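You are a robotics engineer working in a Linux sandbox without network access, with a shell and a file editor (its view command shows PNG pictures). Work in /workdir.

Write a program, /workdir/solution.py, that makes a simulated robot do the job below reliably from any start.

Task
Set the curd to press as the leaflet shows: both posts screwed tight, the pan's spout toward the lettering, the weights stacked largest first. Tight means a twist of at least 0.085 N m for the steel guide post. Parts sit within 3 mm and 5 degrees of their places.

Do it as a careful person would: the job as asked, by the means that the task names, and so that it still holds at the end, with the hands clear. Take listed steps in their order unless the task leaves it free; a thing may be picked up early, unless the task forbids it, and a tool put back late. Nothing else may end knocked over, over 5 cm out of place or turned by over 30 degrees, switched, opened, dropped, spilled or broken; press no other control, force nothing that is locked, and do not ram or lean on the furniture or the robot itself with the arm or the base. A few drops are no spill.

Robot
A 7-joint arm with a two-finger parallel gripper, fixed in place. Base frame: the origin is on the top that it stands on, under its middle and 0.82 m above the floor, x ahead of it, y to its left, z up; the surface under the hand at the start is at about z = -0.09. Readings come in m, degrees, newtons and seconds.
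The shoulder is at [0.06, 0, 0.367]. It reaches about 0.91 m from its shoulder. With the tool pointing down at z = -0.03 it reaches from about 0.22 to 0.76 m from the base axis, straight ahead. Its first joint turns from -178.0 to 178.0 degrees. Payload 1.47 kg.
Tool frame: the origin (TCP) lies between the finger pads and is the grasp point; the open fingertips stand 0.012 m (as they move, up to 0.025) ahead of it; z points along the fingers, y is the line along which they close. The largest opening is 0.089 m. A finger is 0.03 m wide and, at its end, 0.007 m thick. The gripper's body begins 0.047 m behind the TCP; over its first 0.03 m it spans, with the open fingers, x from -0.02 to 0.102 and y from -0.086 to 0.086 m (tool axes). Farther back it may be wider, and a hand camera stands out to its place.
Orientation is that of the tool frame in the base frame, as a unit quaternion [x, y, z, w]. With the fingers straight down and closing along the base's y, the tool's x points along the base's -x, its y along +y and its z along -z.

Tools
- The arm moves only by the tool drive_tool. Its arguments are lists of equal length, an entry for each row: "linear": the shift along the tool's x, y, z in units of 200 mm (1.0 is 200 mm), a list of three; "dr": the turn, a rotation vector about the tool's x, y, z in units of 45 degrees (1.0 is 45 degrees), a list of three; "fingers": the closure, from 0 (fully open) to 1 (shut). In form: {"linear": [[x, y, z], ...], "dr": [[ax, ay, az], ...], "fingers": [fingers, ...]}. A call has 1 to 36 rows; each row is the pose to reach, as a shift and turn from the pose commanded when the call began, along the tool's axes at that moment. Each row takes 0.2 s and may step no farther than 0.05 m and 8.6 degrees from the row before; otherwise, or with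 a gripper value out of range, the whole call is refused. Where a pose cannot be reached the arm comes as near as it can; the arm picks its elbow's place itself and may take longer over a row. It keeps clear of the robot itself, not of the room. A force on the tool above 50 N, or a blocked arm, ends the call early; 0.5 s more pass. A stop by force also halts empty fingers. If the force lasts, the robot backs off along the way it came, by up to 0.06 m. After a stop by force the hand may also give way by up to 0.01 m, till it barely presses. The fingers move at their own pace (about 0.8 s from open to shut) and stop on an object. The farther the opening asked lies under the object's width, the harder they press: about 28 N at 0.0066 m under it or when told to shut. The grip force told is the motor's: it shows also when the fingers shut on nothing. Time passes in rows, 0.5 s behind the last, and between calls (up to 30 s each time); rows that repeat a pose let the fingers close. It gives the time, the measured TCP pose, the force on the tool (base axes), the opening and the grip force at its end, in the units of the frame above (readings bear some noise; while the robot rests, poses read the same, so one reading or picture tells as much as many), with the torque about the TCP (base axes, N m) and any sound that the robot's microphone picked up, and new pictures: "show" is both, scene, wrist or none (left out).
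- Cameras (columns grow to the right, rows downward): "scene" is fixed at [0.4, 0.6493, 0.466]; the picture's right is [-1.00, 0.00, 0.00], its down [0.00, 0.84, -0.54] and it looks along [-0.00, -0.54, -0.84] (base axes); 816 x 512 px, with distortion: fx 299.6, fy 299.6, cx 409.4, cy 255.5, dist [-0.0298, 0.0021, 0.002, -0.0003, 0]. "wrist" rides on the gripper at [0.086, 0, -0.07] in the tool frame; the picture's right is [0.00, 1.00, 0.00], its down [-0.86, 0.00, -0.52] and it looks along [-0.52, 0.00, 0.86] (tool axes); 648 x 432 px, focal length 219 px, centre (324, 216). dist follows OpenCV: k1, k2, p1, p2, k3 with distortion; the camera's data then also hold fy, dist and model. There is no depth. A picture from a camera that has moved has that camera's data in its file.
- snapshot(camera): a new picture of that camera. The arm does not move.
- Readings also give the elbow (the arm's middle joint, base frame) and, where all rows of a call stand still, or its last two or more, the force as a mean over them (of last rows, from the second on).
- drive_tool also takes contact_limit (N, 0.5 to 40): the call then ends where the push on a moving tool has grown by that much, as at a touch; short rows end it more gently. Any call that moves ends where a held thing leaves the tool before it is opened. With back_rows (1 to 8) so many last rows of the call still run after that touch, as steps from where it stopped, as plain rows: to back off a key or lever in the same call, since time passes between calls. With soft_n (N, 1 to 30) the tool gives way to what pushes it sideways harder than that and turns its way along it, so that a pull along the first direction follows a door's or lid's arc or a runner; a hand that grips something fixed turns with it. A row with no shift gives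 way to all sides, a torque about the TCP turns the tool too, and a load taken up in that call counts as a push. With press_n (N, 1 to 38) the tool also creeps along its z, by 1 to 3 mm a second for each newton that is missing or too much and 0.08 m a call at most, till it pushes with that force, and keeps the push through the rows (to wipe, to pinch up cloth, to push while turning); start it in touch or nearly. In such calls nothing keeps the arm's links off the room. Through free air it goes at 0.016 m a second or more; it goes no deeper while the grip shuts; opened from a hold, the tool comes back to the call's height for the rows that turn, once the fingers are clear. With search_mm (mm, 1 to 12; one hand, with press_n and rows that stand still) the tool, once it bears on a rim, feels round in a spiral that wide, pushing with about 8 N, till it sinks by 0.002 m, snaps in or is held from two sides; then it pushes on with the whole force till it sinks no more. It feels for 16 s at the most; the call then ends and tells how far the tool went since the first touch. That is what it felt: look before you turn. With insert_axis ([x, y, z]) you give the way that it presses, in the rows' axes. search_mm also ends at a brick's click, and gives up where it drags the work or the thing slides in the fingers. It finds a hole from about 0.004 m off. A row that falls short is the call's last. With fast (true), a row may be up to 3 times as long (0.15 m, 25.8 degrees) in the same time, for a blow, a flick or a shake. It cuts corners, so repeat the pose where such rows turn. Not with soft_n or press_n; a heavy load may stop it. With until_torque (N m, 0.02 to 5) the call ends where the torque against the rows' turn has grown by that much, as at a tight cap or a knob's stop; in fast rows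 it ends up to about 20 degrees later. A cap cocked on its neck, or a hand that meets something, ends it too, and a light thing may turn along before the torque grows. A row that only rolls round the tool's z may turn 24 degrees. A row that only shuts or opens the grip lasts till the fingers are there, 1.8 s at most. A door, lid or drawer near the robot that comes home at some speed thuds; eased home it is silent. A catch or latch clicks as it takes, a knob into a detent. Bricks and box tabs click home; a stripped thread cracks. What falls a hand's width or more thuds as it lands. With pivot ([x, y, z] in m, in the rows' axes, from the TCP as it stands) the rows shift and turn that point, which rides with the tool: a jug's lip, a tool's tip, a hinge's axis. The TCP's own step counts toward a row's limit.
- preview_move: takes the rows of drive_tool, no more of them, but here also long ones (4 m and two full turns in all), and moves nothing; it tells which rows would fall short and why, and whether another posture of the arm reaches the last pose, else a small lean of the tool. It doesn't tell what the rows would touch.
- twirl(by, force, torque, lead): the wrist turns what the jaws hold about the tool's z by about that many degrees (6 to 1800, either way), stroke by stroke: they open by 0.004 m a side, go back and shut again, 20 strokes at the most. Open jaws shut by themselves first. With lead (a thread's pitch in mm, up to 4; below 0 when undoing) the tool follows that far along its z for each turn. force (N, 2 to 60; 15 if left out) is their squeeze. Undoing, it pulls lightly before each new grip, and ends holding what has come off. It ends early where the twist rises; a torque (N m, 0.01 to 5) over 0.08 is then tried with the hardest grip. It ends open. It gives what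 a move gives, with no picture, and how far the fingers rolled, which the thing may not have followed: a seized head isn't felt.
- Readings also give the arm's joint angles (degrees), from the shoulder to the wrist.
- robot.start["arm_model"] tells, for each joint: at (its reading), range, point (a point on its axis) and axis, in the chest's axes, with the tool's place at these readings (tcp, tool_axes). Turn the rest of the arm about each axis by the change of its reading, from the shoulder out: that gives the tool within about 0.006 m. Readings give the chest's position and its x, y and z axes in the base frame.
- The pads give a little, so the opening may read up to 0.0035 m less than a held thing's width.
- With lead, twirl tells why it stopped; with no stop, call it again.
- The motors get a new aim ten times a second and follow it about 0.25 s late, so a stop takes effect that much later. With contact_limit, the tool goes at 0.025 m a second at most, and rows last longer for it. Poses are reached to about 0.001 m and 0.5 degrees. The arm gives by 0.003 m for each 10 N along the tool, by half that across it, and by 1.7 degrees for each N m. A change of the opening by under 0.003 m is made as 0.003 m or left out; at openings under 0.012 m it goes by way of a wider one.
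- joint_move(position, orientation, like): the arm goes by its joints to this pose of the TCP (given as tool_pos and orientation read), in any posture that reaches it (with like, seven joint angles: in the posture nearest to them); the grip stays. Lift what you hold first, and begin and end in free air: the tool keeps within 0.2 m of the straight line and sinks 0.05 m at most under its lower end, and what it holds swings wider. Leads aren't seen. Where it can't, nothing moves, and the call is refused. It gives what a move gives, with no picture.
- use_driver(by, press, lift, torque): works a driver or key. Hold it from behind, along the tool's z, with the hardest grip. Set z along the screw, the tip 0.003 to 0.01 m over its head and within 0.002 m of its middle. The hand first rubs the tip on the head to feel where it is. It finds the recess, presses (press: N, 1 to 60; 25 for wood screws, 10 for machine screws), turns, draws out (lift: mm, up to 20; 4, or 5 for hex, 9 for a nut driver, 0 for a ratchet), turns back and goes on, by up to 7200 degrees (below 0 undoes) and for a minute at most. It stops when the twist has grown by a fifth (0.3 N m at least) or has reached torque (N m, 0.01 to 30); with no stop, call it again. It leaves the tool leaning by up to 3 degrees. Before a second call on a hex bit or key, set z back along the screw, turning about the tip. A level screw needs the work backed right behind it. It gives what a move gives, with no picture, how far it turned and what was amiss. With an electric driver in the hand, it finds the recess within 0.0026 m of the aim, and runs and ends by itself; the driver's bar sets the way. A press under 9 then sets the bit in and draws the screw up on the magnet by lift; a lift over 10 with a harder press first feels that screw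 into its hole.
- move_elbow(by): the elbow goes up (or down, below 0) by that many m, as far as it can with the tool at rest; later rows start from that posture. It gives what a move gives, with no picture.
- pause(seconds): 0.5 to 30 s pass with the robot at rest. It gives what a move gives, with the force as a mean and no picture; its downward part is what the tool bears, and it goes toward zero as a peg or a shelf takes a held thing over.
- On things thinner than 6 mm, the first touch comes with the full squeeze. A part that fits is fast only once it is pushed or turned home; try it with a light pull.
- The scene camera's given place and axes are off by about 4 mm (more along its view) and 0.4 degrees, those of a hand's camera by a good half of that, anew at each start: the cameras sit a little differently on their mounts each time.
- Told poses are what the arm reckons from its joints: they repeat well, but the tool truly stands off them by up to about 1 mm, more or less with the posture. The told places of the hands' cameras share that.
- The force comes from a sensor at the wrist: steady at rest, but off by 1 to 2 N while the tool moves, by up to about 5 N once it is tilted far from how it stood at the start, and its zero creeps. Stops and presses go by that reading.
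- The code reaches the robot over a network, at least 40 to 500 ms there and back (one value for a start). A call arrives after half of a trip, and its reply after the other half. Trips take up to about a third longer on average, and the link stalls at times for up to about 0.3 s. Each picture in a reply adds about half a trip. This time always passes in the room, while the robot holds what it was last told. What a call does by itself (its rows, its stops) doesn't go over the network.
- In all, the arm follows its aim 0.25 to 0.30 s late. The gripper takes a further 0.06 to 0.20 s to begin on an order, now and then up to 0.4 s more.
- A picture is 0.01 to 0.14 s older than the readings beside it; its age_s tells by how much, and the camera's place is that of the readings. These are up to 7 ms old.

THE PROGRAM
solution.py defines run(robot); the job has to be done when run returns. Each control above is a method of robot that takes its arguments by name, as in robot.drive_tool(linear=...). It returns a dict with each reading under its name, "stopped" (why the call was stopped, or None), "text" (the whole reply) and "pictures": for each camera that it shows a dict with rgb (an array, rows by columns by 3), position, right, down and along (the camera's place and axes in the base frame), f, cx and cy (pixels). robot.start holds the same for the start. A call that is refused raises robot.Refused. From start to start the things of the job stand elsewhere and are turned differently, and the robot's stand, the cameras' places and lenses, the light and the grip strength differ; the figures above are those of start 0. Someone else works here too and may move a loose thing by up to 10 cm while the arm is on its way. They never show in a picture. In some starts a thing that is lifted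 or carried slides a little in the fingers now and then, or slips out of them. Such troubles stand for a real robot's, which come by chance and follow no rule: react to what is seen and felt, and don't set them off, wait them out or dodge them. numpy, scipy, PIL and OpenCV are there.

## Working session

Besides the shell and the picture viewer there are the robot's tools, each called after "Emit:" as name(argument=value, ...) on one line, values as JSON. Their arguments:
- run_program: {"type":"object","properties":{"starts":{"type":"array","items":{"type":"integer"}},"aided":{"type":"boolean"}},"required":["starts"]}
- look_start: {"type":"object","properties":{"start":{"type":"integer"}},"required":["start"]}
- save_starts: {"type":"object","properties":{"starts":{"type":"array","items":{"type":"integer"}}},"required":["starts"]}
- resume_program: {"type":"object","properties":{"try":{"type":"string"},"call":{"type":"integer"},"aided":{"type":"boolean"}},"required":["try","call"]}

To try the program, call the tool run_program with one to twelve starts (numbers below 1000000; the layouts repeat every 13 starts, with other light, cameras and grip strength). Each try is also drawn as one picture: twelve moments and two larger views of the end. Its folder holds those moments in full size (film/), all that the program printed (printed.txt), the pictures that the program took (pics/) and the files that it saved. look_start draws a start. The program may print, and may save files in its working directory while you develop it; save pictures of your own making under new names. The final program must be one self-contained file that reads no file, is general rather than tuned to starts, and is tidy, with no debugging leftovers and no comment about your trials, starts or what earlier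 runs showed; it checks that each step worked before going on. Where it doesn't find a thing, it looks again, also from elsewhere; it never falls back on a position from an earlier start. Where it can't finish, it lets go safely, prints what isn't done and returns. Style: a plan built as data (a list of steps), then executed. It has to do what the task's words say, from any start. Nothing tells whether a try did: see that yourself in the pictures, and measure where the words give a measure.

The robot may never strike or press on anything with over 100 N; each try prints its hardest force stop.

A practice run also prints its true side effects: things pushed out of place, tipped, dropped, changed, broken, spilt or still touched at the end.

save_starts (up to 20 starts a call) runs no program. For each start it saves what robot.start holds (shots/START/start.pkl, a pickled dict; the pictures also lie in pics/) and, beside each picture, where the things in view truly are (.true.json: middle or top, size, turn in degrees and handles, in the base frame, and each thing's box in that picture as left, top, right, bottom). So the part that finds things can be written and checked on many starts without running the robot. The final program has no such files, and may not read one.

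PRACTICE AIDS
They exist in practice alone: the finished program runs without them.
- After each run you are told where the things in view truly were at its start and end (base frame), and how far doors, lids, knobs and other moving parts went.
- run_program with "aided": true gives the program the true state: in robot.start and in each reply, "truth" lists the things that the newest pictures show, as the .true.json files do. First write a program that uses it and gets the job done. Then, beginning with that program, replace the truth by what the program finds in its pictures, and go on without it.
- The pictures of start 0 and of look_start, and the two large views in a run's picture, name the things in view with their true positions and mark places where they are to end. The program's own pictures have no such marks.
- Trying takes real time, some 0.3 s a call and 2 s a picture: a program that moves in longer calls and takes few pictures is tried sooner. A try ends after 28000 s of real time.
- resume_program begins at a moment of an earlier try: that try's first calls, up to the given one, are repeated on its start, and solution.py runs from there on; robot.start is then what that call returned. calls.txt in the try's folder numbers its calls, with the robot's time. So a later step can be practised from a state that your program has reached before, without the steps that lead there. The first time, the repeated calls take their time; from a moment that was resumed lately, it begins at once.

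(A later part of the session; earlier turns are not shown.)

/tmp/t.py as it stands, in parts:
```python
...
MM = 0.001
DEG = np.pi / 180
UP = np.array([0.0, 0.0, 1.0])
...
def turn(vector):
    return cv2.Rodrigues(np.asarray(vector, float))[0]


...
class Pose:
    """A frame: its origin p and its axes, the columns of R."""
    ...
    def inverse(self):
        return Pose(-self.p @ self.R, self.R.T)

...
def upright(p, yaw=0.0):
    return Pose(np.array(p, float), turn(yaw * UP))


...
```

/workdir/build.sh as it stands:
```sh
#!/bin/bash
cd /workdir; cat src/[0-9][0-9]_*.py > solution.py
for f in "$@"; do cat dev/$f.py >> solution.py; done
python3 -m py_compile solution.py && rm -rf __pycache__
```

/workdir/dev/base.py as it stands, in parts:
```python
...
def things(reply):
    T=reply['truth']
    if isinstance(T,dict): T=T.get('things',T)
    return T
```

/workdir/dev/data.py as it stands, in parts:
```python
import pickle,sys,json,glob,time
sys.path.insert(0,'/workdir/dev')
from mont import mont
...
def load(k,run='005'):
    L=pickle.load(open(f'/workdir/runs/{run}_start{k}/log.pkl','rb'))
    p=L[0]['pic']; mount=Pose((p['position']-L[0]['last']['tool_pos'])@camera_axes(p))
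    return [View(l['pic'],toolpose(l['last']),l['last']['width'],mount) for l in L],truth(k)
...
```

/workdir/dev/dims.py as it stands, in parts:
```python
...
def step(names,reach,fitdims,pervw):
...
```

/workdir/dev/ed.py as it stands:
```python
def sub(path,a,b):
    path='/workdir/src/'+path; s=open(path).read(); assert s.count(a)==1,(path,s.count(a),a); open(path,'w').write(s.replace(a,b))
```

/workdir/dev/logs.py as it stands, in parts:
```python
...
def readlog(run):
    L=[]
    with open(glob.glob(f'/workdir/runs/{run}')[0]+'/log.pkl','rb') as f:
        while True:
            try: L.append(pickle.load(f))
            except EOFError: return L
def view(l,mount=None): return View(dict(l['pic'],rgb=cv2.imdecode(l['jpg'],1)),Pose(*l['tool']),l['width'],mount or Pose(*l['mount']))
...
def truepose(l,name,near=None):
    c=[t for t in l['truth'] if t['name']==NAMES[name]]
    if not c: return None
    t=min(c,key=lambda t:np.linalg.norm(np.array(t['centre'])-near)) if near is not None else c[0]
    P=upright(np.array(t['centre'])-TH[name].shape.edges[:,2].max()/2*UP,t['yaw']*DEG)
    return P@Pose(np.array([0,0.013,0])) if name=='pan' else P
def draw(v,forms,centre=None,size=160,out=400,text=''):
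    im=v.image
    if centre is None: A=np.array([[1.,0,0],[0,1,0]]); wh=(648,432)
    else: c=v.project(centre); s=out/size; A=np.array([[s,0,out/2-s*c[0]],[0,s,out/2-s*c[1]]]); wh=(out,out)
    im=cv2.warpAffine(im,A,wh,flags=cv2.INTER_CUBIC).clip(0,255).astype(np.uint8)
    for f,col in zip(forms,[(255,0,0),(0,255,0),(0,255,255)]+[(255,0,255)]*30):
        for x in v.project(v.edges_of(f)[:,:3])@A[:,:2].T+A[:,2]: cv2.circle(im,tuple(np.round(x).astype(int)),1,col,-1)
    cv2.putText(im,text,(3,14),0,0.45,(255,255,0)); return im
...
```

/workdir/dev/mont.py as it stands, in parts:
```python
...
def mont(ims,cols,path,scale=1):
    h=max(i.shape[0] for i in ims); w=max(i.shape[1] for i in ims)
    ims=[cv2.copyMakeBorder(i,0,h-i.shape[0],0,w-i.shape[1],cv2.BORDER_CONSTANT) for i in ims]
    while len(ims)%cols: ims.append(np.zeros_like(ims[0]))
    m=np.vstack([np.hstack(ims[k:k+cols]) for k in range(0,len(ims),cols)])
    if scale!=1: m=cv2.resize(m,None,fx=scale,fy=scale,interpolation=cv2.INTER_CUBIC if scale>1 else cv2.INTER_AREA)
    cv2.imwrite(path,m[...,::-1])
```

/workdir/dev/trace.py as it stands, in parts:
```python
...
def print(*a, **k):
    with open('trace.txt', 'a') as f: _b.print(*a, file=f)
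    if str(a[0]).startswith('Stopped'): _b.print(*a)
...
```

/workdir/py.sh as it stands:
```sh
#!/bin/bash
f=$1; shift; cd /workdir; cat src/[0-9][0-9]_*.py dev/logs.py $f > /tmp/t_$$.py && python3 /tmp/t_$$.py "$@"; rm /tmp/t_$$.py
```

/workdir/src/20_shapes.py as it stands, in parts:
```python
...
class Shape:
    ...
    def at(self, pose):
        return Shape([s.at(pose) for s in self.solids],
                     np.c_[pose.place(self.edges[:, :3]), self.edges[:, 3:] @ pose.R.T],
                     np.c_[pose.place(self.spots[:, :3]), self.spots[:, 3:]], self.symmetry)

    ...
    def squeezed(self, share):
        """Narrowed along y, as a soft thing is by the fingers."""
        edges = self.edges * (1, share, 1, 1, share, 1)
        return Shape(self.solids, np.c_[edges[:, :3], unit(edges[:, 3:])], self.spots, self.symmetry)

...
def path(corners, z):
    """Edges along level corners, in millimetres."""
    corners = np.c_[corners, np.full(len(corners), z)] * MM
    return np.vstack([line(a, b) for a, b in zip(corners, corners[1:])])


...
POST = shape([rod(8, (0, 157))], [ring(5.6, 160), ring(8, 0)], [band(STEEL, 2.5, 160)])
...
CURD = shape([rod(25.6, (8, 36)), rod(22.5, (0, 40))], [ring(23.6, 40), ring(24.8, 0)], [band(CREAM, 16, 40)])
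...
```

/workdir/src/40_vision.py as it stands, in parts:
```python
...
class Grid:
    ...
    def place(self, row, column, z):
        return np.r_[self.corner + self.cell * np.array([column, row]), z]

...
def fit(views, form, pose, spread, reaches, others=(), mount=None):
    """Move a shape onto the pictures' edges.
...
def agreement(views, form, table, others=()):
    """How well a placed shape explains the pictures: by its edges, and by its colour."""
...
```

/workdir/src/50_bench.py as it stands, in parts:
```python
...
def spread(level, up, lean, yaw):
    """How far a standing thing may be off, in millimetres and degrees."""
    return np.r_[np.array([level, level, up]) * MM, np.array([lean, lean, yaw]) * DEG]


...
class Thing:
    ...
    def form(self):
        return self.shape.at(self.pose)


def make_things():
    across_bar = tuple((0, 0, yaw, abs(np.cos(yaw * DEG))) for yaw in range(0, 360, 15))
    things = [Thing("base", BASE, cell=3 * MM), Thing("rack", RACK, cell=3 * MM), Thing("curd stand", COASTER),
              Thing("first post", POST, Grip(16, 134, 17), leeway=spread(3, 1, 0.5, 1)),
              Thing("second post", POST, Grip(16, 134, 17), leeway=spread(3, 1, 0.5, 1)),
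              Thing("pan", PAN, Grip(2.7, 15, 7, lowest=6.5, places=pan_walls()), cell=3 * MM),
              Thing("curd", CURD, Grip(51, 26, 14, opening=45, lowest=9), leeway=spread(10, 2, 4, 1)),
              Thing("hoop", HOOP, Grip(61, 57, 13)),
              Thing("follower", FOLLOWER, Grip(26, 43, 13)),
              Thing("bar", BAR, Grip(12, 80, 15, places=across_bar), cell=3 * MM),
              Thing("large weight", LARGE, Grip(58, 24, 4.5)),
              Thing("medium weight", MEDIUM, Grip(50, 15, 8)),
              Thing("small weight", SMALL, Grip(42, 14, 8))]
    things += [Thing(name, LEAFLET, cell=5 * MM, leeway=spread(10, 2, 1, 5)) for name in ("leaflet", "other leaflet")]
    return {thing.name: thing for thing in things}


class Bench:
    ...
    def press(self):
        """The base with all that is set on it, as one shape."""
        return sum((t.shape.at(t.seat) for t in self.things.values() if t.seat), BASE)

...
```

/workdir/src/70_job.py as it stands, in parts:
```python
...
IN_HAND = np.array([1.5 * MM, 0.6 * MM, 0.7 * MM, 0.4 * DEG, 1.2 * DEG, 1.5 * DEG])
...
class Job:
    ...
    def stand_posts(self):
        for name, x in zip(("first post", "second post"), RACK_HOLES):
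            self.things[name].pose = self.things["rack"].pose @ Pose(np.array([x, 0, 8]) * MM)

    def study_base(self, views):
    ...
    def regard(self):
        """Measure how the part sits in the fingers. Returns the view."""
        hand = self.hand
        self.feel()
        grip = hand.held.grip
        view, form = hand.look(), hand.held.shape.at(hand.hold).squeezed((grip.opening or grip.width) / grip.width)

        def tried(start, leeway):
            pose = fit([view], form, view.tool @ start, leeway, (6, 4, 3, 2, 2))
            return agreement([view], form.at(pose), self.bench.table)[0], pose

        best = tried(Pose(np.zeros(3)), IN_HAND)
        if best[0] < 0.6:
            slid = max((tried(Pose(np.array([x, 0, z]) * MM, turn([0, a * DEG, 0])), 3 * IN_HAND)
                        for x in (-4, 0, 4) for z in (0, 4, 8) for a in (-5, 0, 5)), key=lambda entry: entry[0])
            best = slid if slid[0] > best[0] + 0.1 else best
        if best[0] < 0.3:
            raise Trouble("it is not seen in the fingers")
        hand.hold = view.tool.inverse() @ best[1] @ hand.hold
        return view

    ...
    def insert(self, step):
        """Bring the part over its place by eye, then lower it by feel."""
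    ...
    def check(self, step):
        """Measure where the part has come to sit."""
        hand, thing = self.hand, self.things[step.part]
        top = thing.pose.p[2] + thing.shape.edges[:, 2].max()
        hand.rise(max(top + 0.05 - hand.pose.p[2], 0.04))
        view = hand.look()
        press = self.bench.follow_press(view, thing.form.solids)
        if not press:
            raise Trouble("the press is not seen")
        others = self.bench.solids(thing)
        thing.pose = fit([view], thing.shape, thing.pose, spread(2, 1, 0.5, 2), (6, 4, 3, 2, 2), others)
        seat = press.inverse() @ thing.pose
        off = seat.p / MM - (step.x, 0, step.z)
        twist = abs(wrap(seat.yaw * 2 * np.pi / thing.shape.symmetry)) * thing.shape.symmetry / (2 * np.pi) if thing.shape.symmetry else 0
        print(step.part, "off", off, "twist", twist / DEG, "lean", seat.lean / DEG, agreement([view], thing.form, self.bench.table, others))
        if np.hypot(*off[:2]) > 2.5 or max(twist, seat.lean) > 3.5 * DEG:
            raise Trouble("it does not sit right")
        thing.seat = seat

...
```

```bash
cd /workdir && cut -c1-210 runs/011_start6/trace.txt | sed -n '40,125p'
```

```text
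     73.3 drive perform/take p [471.3 -19.9  86.8] miss [ 0.5 -0.1  0.1] F [0.1, 0.3, 0.3] w 37.1 g 0.1   
     76.2 joint perform/take p [ 693.4 -184.4  237.3] miss [0.  0.8 0.2] F [0.1, 1.1, -0.3] w 37.1 g 0.1   
   view 14
  sight: first post True 0.67 err [ 0.1  1.3 -2.8] lean 0.2/0 [0.0s]
     82.7 drive perform/take p [ 767.2 -206.4  187.9] miss [-0.4 -0.2  0.8] F [0.3, 0.0, 0.0] w 37.1 g 0.0   
   view 15
  sight: first post True 0.76 err [-1.4  1.2 -2.6] lean 0.1/0 [0.0s]
     86.7 drive perform/take p [ 766.  -206.5  147.9] miss [ 0.  -0.2  0.5] F [0.2, 0.5, -0.3] w 37.1 g 0.0   
     88.9 drive take/grip p [ 766.  -206.5  147.7] miss [ 0.  -0.2  0.3] F [0.3, 0.3, 0.1] w 15.7 g 22.3   
     91.5 drive take/grip p [ 766.1 -206.   192.5] miss [0.1 0.3 0.1] F [0.0, 0.3, -2.4] w 15.7 g 22.0   
   view 16
  regard: first post 0.83 hold [-11.   -0.5 141.7] [4.5 0.2] err [-1.2  1.5 -2.6] lean 0.7/0 [0.0s]
     94.8 joint perform/insert p [ 692.9 -184.6  242.4] miss [-0.6  0.2 -0.1] F [0.2, 0.1, -2.3] w 15.7 g 21.8   
     97.0 joint perform/insert p [559.1 -80.5 242.7] miss [-0.4  0.   0.2] F [0.2, -0.1, -2.4] w 15.7 g 22.4   
     99.8 drive perform/insert p [559.3 -80.4 201.1] miss [-0.2  0.1  0.1] F [0.1, 0.2, -2.0] w 15.7 g 21.9   
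   view 17
  regard: first post 0.73 hold [-11.6  -0.5 141.6] [4.6 0.2] err [-2.   0.4 -2.9] lean 0.1/0 [0.0s]
  follow_press: 0.81 err [-0.8  0.8 -0.7] lean 0.0/0 yaw 0.1 [0.0s]
    102.7 drive perform/insert p [559.6 -80.3 184.8] miss [ 0.  -0.2 -0. ] F [0.0, 0.2, -2.1] w 15.7 g 22.1   
   view 18
  regard: first post 0.64 hold [-11.2  -0.6 141.6] [4.5 0.3] err [-1.5  0.5 -2.2] lean 0.1/0 [0.0s]
  follow_press: 0.83 err [-0.5  0.5 -0.6] lean 0.0/0 yaw 0.1 [0.0s]
    104.7 drive perform/insert p [559.6 -80.1 185. ] miss [-0.1  0.3  0.1] F [-0.1, 0.3, -2.2] w 15.7 g 21.9   
    106.9 drive insert/lower p [559.6 -80.  177.8] miss [-0.1  0.4  0. ] F [0.2, 0.2, -2.5] w 15.7 g 22.4   
    110.1 drive insert/lower p [558.6 -80.1 171.7] miss [-1.1  0.3  0.8] F [-2.4, 0.3, -1.2] w 15.7 g 22.0 NOT OK stopped in row 10: the force on the tool changed by as much as was asked; the commanded po  
      keys {'stopped in row 10': "the force on the tool changed by as much as was asked; the commanded pose now lies on the row's line, as far along as the tool got"}
  lower: True above -2.2 [0.0s]
    112.1 drive perform/release p [559.9 -80.4 172.2] miss [ 1.3 -0.3  0.5] F [0.3, 0.2, 0.2] w 28.3 g 0.1   
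    113.6 drive perform/screw p [559.8 -80.3 172.2] miss [ 1.2 -0.2  0.5] F [0.4, 0.0, 0.4] w 28.3 g 0.1   
    175.3 twirl perform/screw p [559.9 -80.6 169. ] miss  F [0.3, 0.3, 0.2] w 25.2 g 0.0  rolled 1090.0 Tz -0.01 
    209.8 twirl perform/screw p [560.5 -80.5 168. ] miss  F [0.7, -0.1, 0.2] w 25.5 g 0.1 NOT OK the twist at the wrist rose to the torque asked for rolled 310.0 Tz 0.0 
    211.8 drive perform/check p [559.8 -80.1 234.9] miss [-0.7  0.4  0.2] F [0.1, 0.4, 0.2] w 25.5 g 0.1   
   view 19
  follow_press: 0.89 err [-0.7  0.3 -0.1] lean 0.0/0 yaw 0.3 [0.0s]
first post off [ 0.3 -0.4 -2.5] twist 0.0 lean 0.33698565354382765 (np.float64(0.7874643747689876), np.float64(0.7730163289950445))
  best_grasp: second post r 0.710 tilt 0 at [  0.   0. 142.] yaw -4 [0.4s]
    215.3 drive perform/take p [559.8 -80.2 234.5] miss [-0.7  0.3 -0.2] F [0.1, 0.3, 0.2] w 37.4 g 0.1   
    218.9 joint perform/take p [ 754.  -149.6  237.5] miss [-0.1 -0.4  0.4] F [0.3, 0.1, 0.1] w 37.4 g 0.1   
   view 20
  sight: second post True 0.66 err [-1.2 -0.2 -2.8] lean 0.1/0 [0.0s]
    223.4 drive perform/take p [ 753.  -148.7  187.9] miss [0.2 0.5 0.7] F [0.4, 0.2, -0.1] w 37.4 g 0.2   
   view 21
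  sight: second post True 0.68 err [-1.8  0.5 -2.5] lean 0.2/0 [0.0s]
    227.2 drive perform/take p [ 752.4 -148.7  147.2] miss [ 0.4 -0.2 -0.2] F [0.5, 0.0, 0.3] w 37.4 g 0.0   
    229.5 drive take/grip p [ 752.3 -148.7  147.5] miss [ 0.3 -0.2  0.1] F [0.5, -0.1, 0.5] w 16.1 g 21.9   
    232.1 drive take/grip p [ 751.8 -148.   192.1] miss [-0.2  0.5 -0.3] F [0.3, 0.2, -2.4] w 16.1 g 21.8   
   view 22
  regard: second post 0.73 hold [  1.3   0.6 141.7] [-0.8 -0.3] err [-2.1  1.  -2.7] lean 0.8/0 [0.0s]
    236.3 joint perform/insert p [437.7  36.8 200.8] miss [ 0.1 -0.2  0.1] F [0.5, 0.2, -1.8] w 16.1 g 21.8   
   view 23
  regard: second post 0.74 hold [  0.8   0.5 141.7] [-0.7 -0.2] err [-2.4 -0.1 -1.9] lean 0.2/1 [0.0s]
  follow_press: 0.84 err [-0.8  0.2 -0.9] lean 0.0/0 yaw 0.3 [0.0s]
    239.2 drive perform/insert p [437.5  36.8 184.2] miss [-0.  -0.1  0. ] F [0.3, 0.0, -2.1] w 16.1 g 22.0   
   view 24
  regard: second post 0.73 hold [  1.2   0.5 141.6] [-0.8 -0.2] err [-2.6 -0.1 -2.4] lean 0.2/1 [0.0s]
  follow_press: 0.84 err [-0.8 -0.2 -1. ] lean 0.0/0 yaw 0.3 [0.0s]
    241.3 drive perform/insert p [437.6  35.8 184.4] miss [ 0.1 -0.5  0.3] F [0.2, 0.0, -2.0] w 16.1 g 21.8   
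    243.7 drive insert/lower p [437.7  35.9 177.2] miss [ 0.2 -0.4  0.4] F [0.2, 0.0, -2.0] w 16.1 g 21.3   
    246.6 drive insert/lower p [436.5  36.7 171.6] miss [-1.   0.4  1.8] F [-2.3, 0.5, -1.7] w 16.1 g 21.8 NOT OK stopped in row 9: the force on the tool changed by as much as was asked; the commanded pos  
      keys {'stopped in row 9': "the force on the tool changed by as much as was asked; the commanded pose now lies on the row's line, as far along as the tool got"}
  lower: True above -1.5 [0.0s]
    248.6 drive perform/release p [437.4  35.9 171.4] miss [ 0.9 -0.8 -0.2] F [0.2, 0.4, 0.3] w 28.3 g 0.0   
    249.9 drive perform/screw p [437.2  36.2 172.6] miss [ 1.4 -0.6  0.6] F [0.2, 0.1, 0.1] w 28.3 g 0.1   
    311.2 twirl perform/screw p [437.9  37.5 167.5] miss  F [-0.1, -0.1, 0.4] w 25.2 g 0.1  rolled 1050.0 Tz -0.01 
    361.2 twirl perform/screw p [437.4  37.1 165. ] miss  F [0.2, 0.1, 0.1] w 25.5 g 0.0 NOT OK the twist at the wrist rose to the torque asked for rolled 363.0 Tz -0.01 
    363.2 drive perform/check p [437.1  36.9 235.1] miss [-0.3 -0.2  0.1] F [0.2, 0.3, 0.3] w 25.5 g 0.1   
   view 25
  follow_press: 0.85 err [-0.9 -0.4 -0.8] lean 0.0/0 yaw 0.2 [0.0s]
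second post off [ 1.4  0.9 -1.7] twist 0.0 lean 0.38317349255914535 (np.float64(0.8295690873319075), np.float64(0.8368478554945725))
  best_grasp: pan r 0.327 tilt 0 at [ 0.  46.6 32.5] yaw -90 [2.0s]
    367.8 drive perform/take p [437.3  37.  235.1] miss [-0.1 -0.1  0.1] F [0.1, 0.2, 0.3] w 25.5 g 0.0   
    370.7 joint perform/take p [ 288.4 -162.2  219.3] miss [-0.4 -0.2  0.1] F [0.4, -0.2, 0.5] w 25.5 g 0.0   
    375.7 drive perform/take p [ 288.8 -162.4  119.5] miss [ 0.  -0.4  0.3] F [0.2, 0.2, 0.3] w 25.5 g 0.0   
   view 26
  search: pan 0.77 err [-0.4 -0.1 -0.3] lean 0.0/0 yaw -0.1 [0.3s]
    380.2 drive perform/take p [ 288.1 -162.1   72.1] miss [ 0.2 -0.2 -0.1] F [0.0, 0.0, 0.2] w 25.5 g 0.0   
   view 27
  search: pan 0.66 err [-0.   0.3 -0.6] lean 0.0/0 yaw -0.3 [0.3s]
    384.5 drive perform/take p [ 288.2 -161.1   32.4] miss [-0.1  0.2  0.5] F [0.1, 0.3, 0.4] w 25.5 g 0.1   
    386.5 drive take/grip p [ 288.1 -161.1   32.2] miss [-0.2  0.2  0.3] F [-0.1, 0.0, 0.4] w 2.8 g 19.2   
    389.2 drive take/grip p [ 288.  -161.2   76.8] miss [-0.3  0.1 -0.1] F [0.3, -0.1, -0.5] w 2.8 g 19.1   
   view 28
  regard: pan 0.86 hold [ -0.4 -46.5  33.2] [0.1 0.1] err [-0.3 -0.2 -0.6] lean 0.2/1 yaw -0.2 [0.0s]
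    393.9 drive perform/insert p [ 287.6 -161.   252.6] miss [-0.4  0.2  0.8] F [0.3, 0.0, -0.6] w 2.8 g 19.2   
    396.3 joint perform/insert p [466.3 -55.9 251.7] miss [ 0.1  0.3 -0.1] F [0.2, -0.1, -0.5] w 2.8 g 18.9   
    404.3 drive perform/insert p [466.  -56.3  77.8] miss [-0.2 -0.1 -0.2] F [0.2, 0.1, -0.8] w 2.8 g 19.6   
```

```bash
cd /workdir && python3 - <<'EOF'
import json,glob,collections
S=collections.defaultdict(lambda:collections.defaultdict(list))
for d in sorted(glob.glob('shots/*'),key=lambda s:int(s.split('/')[1])):
    T=json.load(open(d+'/pics/000_scene.true.json'))['things']; k=int(d.split('/')[1])
    z0=[t for t in T if t['name']=='cheese press base'][0]['foot_top_z'][0]
    for t in T:
        if any(w in t['name'] for w in ('post','curd','hoop','foll','bar','iron','pan','press base')):
            S[t['name']][(tuple(t['size']),round(t['foot_top_z'][0]-z0,3),round(t['foot_top_z'][1]-z0,3))].append(k)
for n in S:
    print(n)
    for key,v in S[n].items(): print('   ',key,v if len(v)<12 else len(v))
EOF
```

```text
cheese press base
    ((0.22, 0.13, 0.039), 0.0, 0.039) 26
blue whey pan
    ((0.096, 0.122, 0.022), 0.0, 0.022) 26
wrapped curd
    ((0.051, 0.051, 0.04), 0.0, 0.04) 20
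    ((0.051, 0.051, 0.04), -0.002, 0.05) [2, 15]
    ((0.051, 0.051, 0.04), 0.006, 0.046) [7, 12, 20, 25]
perforated cheese hoop
    ((0.061, 0.061, 0.07), 0.0, 0.07) 26
wooden follower
    ((0.053, 0.053, 0.056), 0.0, 0.056) 26
pressing bar
    ((0.212, 0.044, 0.1), 0.0, 0.1) 26
large iron weight
    ((0.058, 0.058, 0.028), 0.0, 0.028) 26
medium iron weight
    ((0.05, 0.05, 0.023), 0.0, 0.023) 26
small iron weight
    ((0.042, 0.042, 0.022), 0.0, 0.022) 26
steel guide post
    ((0.016, 0.016, 0.16), 0.008, 0.168) 52
drilled post rest
    ((0.11, 0.064, 0.036), 0.0, 0.036) 17
curd stand
    ((0.088, 0.088, 0.006), 0.0, 0.006) 16
```

```bash
cd /workdir && cat > /tmp/a.py <<'EOF'
ims=[]
for run,idx in (('011_start6',(14,15,16,18,19)),('011_start0',(14,15,16,18,19))):
    L=readlog(run); print(L[14]['things']['rack'][0], L[14]['level'],L[14]['things']['first post'][0])
    for i in idx:
        l=L[i]; v=view(l); n=L[i+1]
        P=Pose(*l['tool'])@Pose(*n['hold']) if l['held'] and n['hold'] else Pose(*n['things']['first post'][:2])
        T=truepose(l,'first post',P.p+0.08*UP)
        ims.append(draw(v,[POST.at(P),POST.at(T)],P.p+0.12*UP,170,380,f'{run} {i}'))
mont(ims,5,'pics/a.png')
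EOF
./py.sh /tmp/a.py
```

```text
[ 0.76 -0.18 -0.  ] -7.714609990709031e-05 [ 0.77 -0.21  0.01]
[ 0.18  0.49 -0.09] -0.08947299096714674 [ 0.19  0.46 -0.08]
```

View /workdir/pics/a.png

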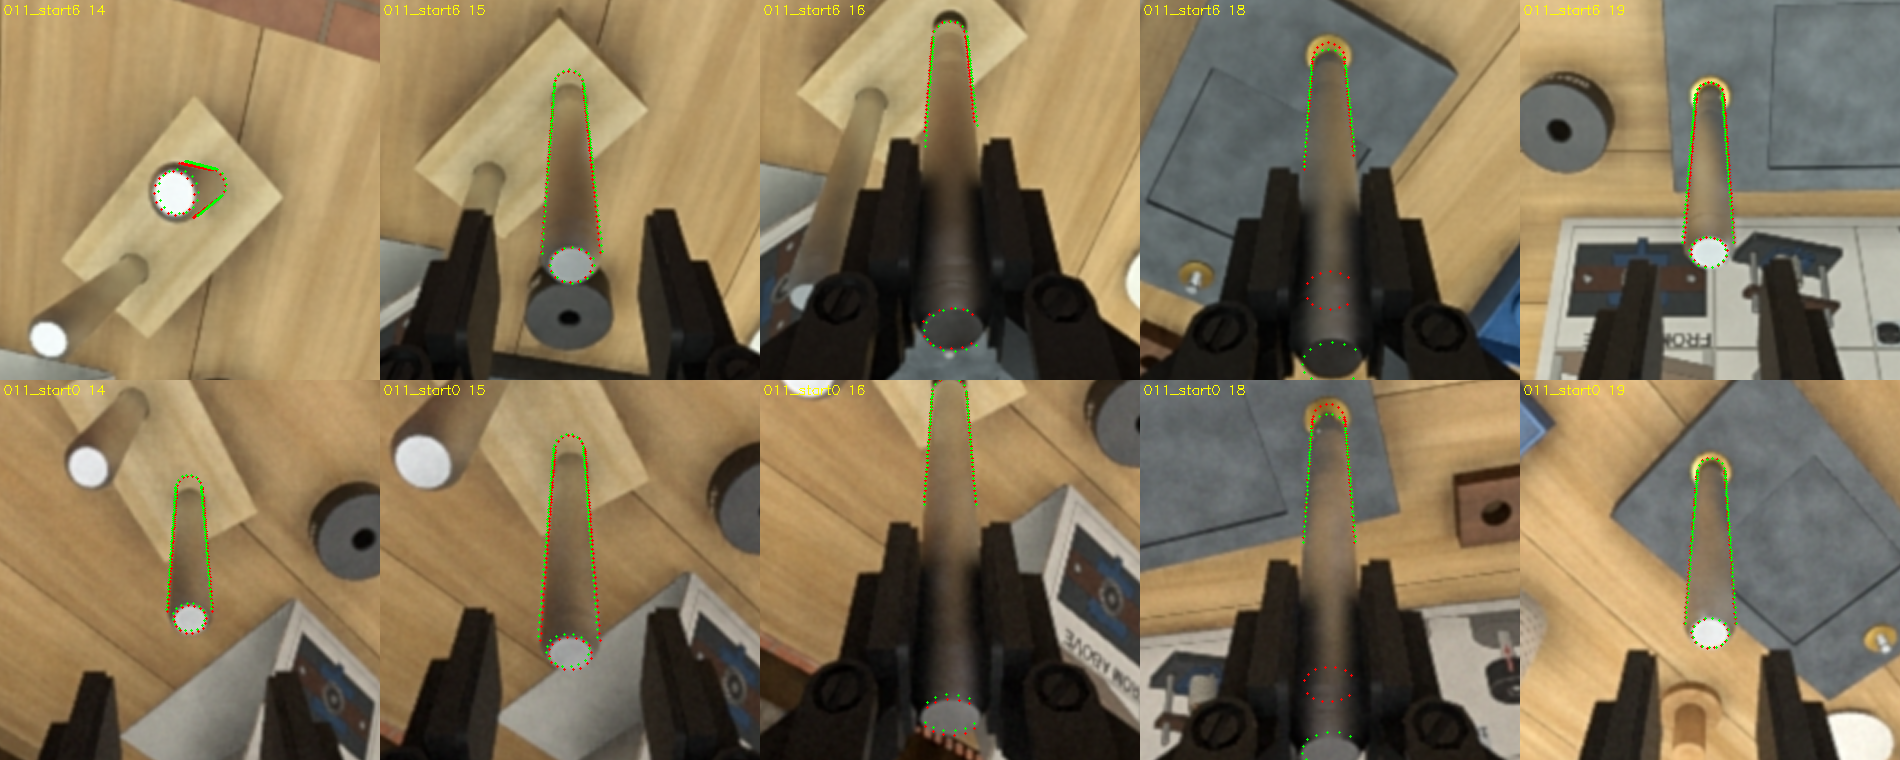

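```bash
cd /workdir && python3 - <<'EOF'
import sys; sys.path.insert(0,'/workdir/dev')
from ed import sub
sub('70_job.py','''            self.things[name].pose = self.things["rack"].pose @ Pose(np.array([x, 0, 8]) * MM)
''','''            hole = self.things["rack"].pose.place([x * MM, 0, 0])
            self.things[name].pose = upright(np.r_[hole[:2], self.bench.level + 8 * MM])
''')
s=open('/workdir/src/50_bench.py').read().replace('leeway=spread(3, 1, 0.5, 1)','leeway=spread(3, 0.2, 0.5, 1)'); open('/workdir/src/50_bench.py','w').write(s)
sub('70_job.py','best = slid if slid[0] > best[0] + 0.1 else best','best = slid if slid[0] > max(best[0] + 0.15, 0.45) else best')
sub('70_job.py','''        thing.pose = fit([view], thing.shape, thing.pose, spread(2, 1, 0.5, 2), (6, 4, 3, 2, 2), others)
''','''        start = upright(np.r_[thing.pose.p[:2], press.p[2] + (step.z - 0.4) * MM], thing.pose.yaw)
        thing.pose = fit([view], thing.shape, start, spread(2, 0.5, 0.5, 2), (6, 4, 3, 2, 2), others)
''')
sub('70_job.py','''        if np.hypot(*off[:2]) > 2.5 or max(twist, seat.lean) > 3.5 * DEG:
''','''        if np.hypot(*off[:2]) > 2.5 or max(twist, seat.lean) > 3.5 * DEG or agreement([view], thing.form, self.bench.table, others)[0] < 0.35:
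''')
EOF
cat > /tmp/a.py <<'EOF'
for run in ('011_start0','011_start6'):
    L=readlog(run)
    for i,l in enumerate(L):
        if l['held']=='curd':
            v=view(l); T=truepose(l,'curd'); hold=v.tool.inverse()@T; form=CURD.at(hold).squeezed(45/51)
            def tried(start, leeway):
                pose = fit([v], form, v.tool @ start, leeway, (6, 4, 3, 2, 2))
                return round(agreement([v], form.at(pose), l['table'])[0],2), ((pose@hold).p-T.p)/MM
            print(run,i,tried(Pose(np.zeros(3)),IN_HAND),sorted((tried(Pose(np.array([x, 0, z]) * MM, turn([0, a * DEG, 0])), 3 * IN_HAND) for x in (-4, 0, 4) for z in (0, 4, 8) for a in (-5, 0, 5)),key=lambda e:-e[0])[:1])
EOF
./py.sh /tmp/a.py; ./build.sh trace
```

```text
011_start0 34 (np.float64(0.65), array([-0.55, -0.37,  0.16])) [(np.float64(0.71), array([-0.33, -0.67,  0.46]))]
011_start0 35 (np.float64(0.58), array([ 0.04, -0.08, -0.07])) [(np.float64(0.82), array([ 0.8 , -0.7 , -0.04]))]
011_start0 36 (np.float64(0.47), array([ 0.46, -0.13,  0.  ])) [(np.float64(0.77), array([ 1.65, -0.82,  0.1 ]))]
011_start6 34 (np.float64(0.71), array([ 0.09,  0.27, -0.07])) [(np.float64(0.72), array([-0.  ,  0.63, -0.14]))]
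011_start6 35 (np.float64(0.72), array([ 0.1 , -0.36, -0.27])) [(np.float64(0.81), array([-0.61,  2.13, -2.05]))]
011_start6 36 (np.float64(0.68), array([-0.07,  0.53,  0.07])) [(np.float64(0.7), array([-0.05,  1.05,  0.03]))]
011_start6 37 (np.float64(0.53), array([ 0.07, -0.07,  0.01])) [(np.float64(0.74), array([ 0.97, -2.75,  1.08]))]
```

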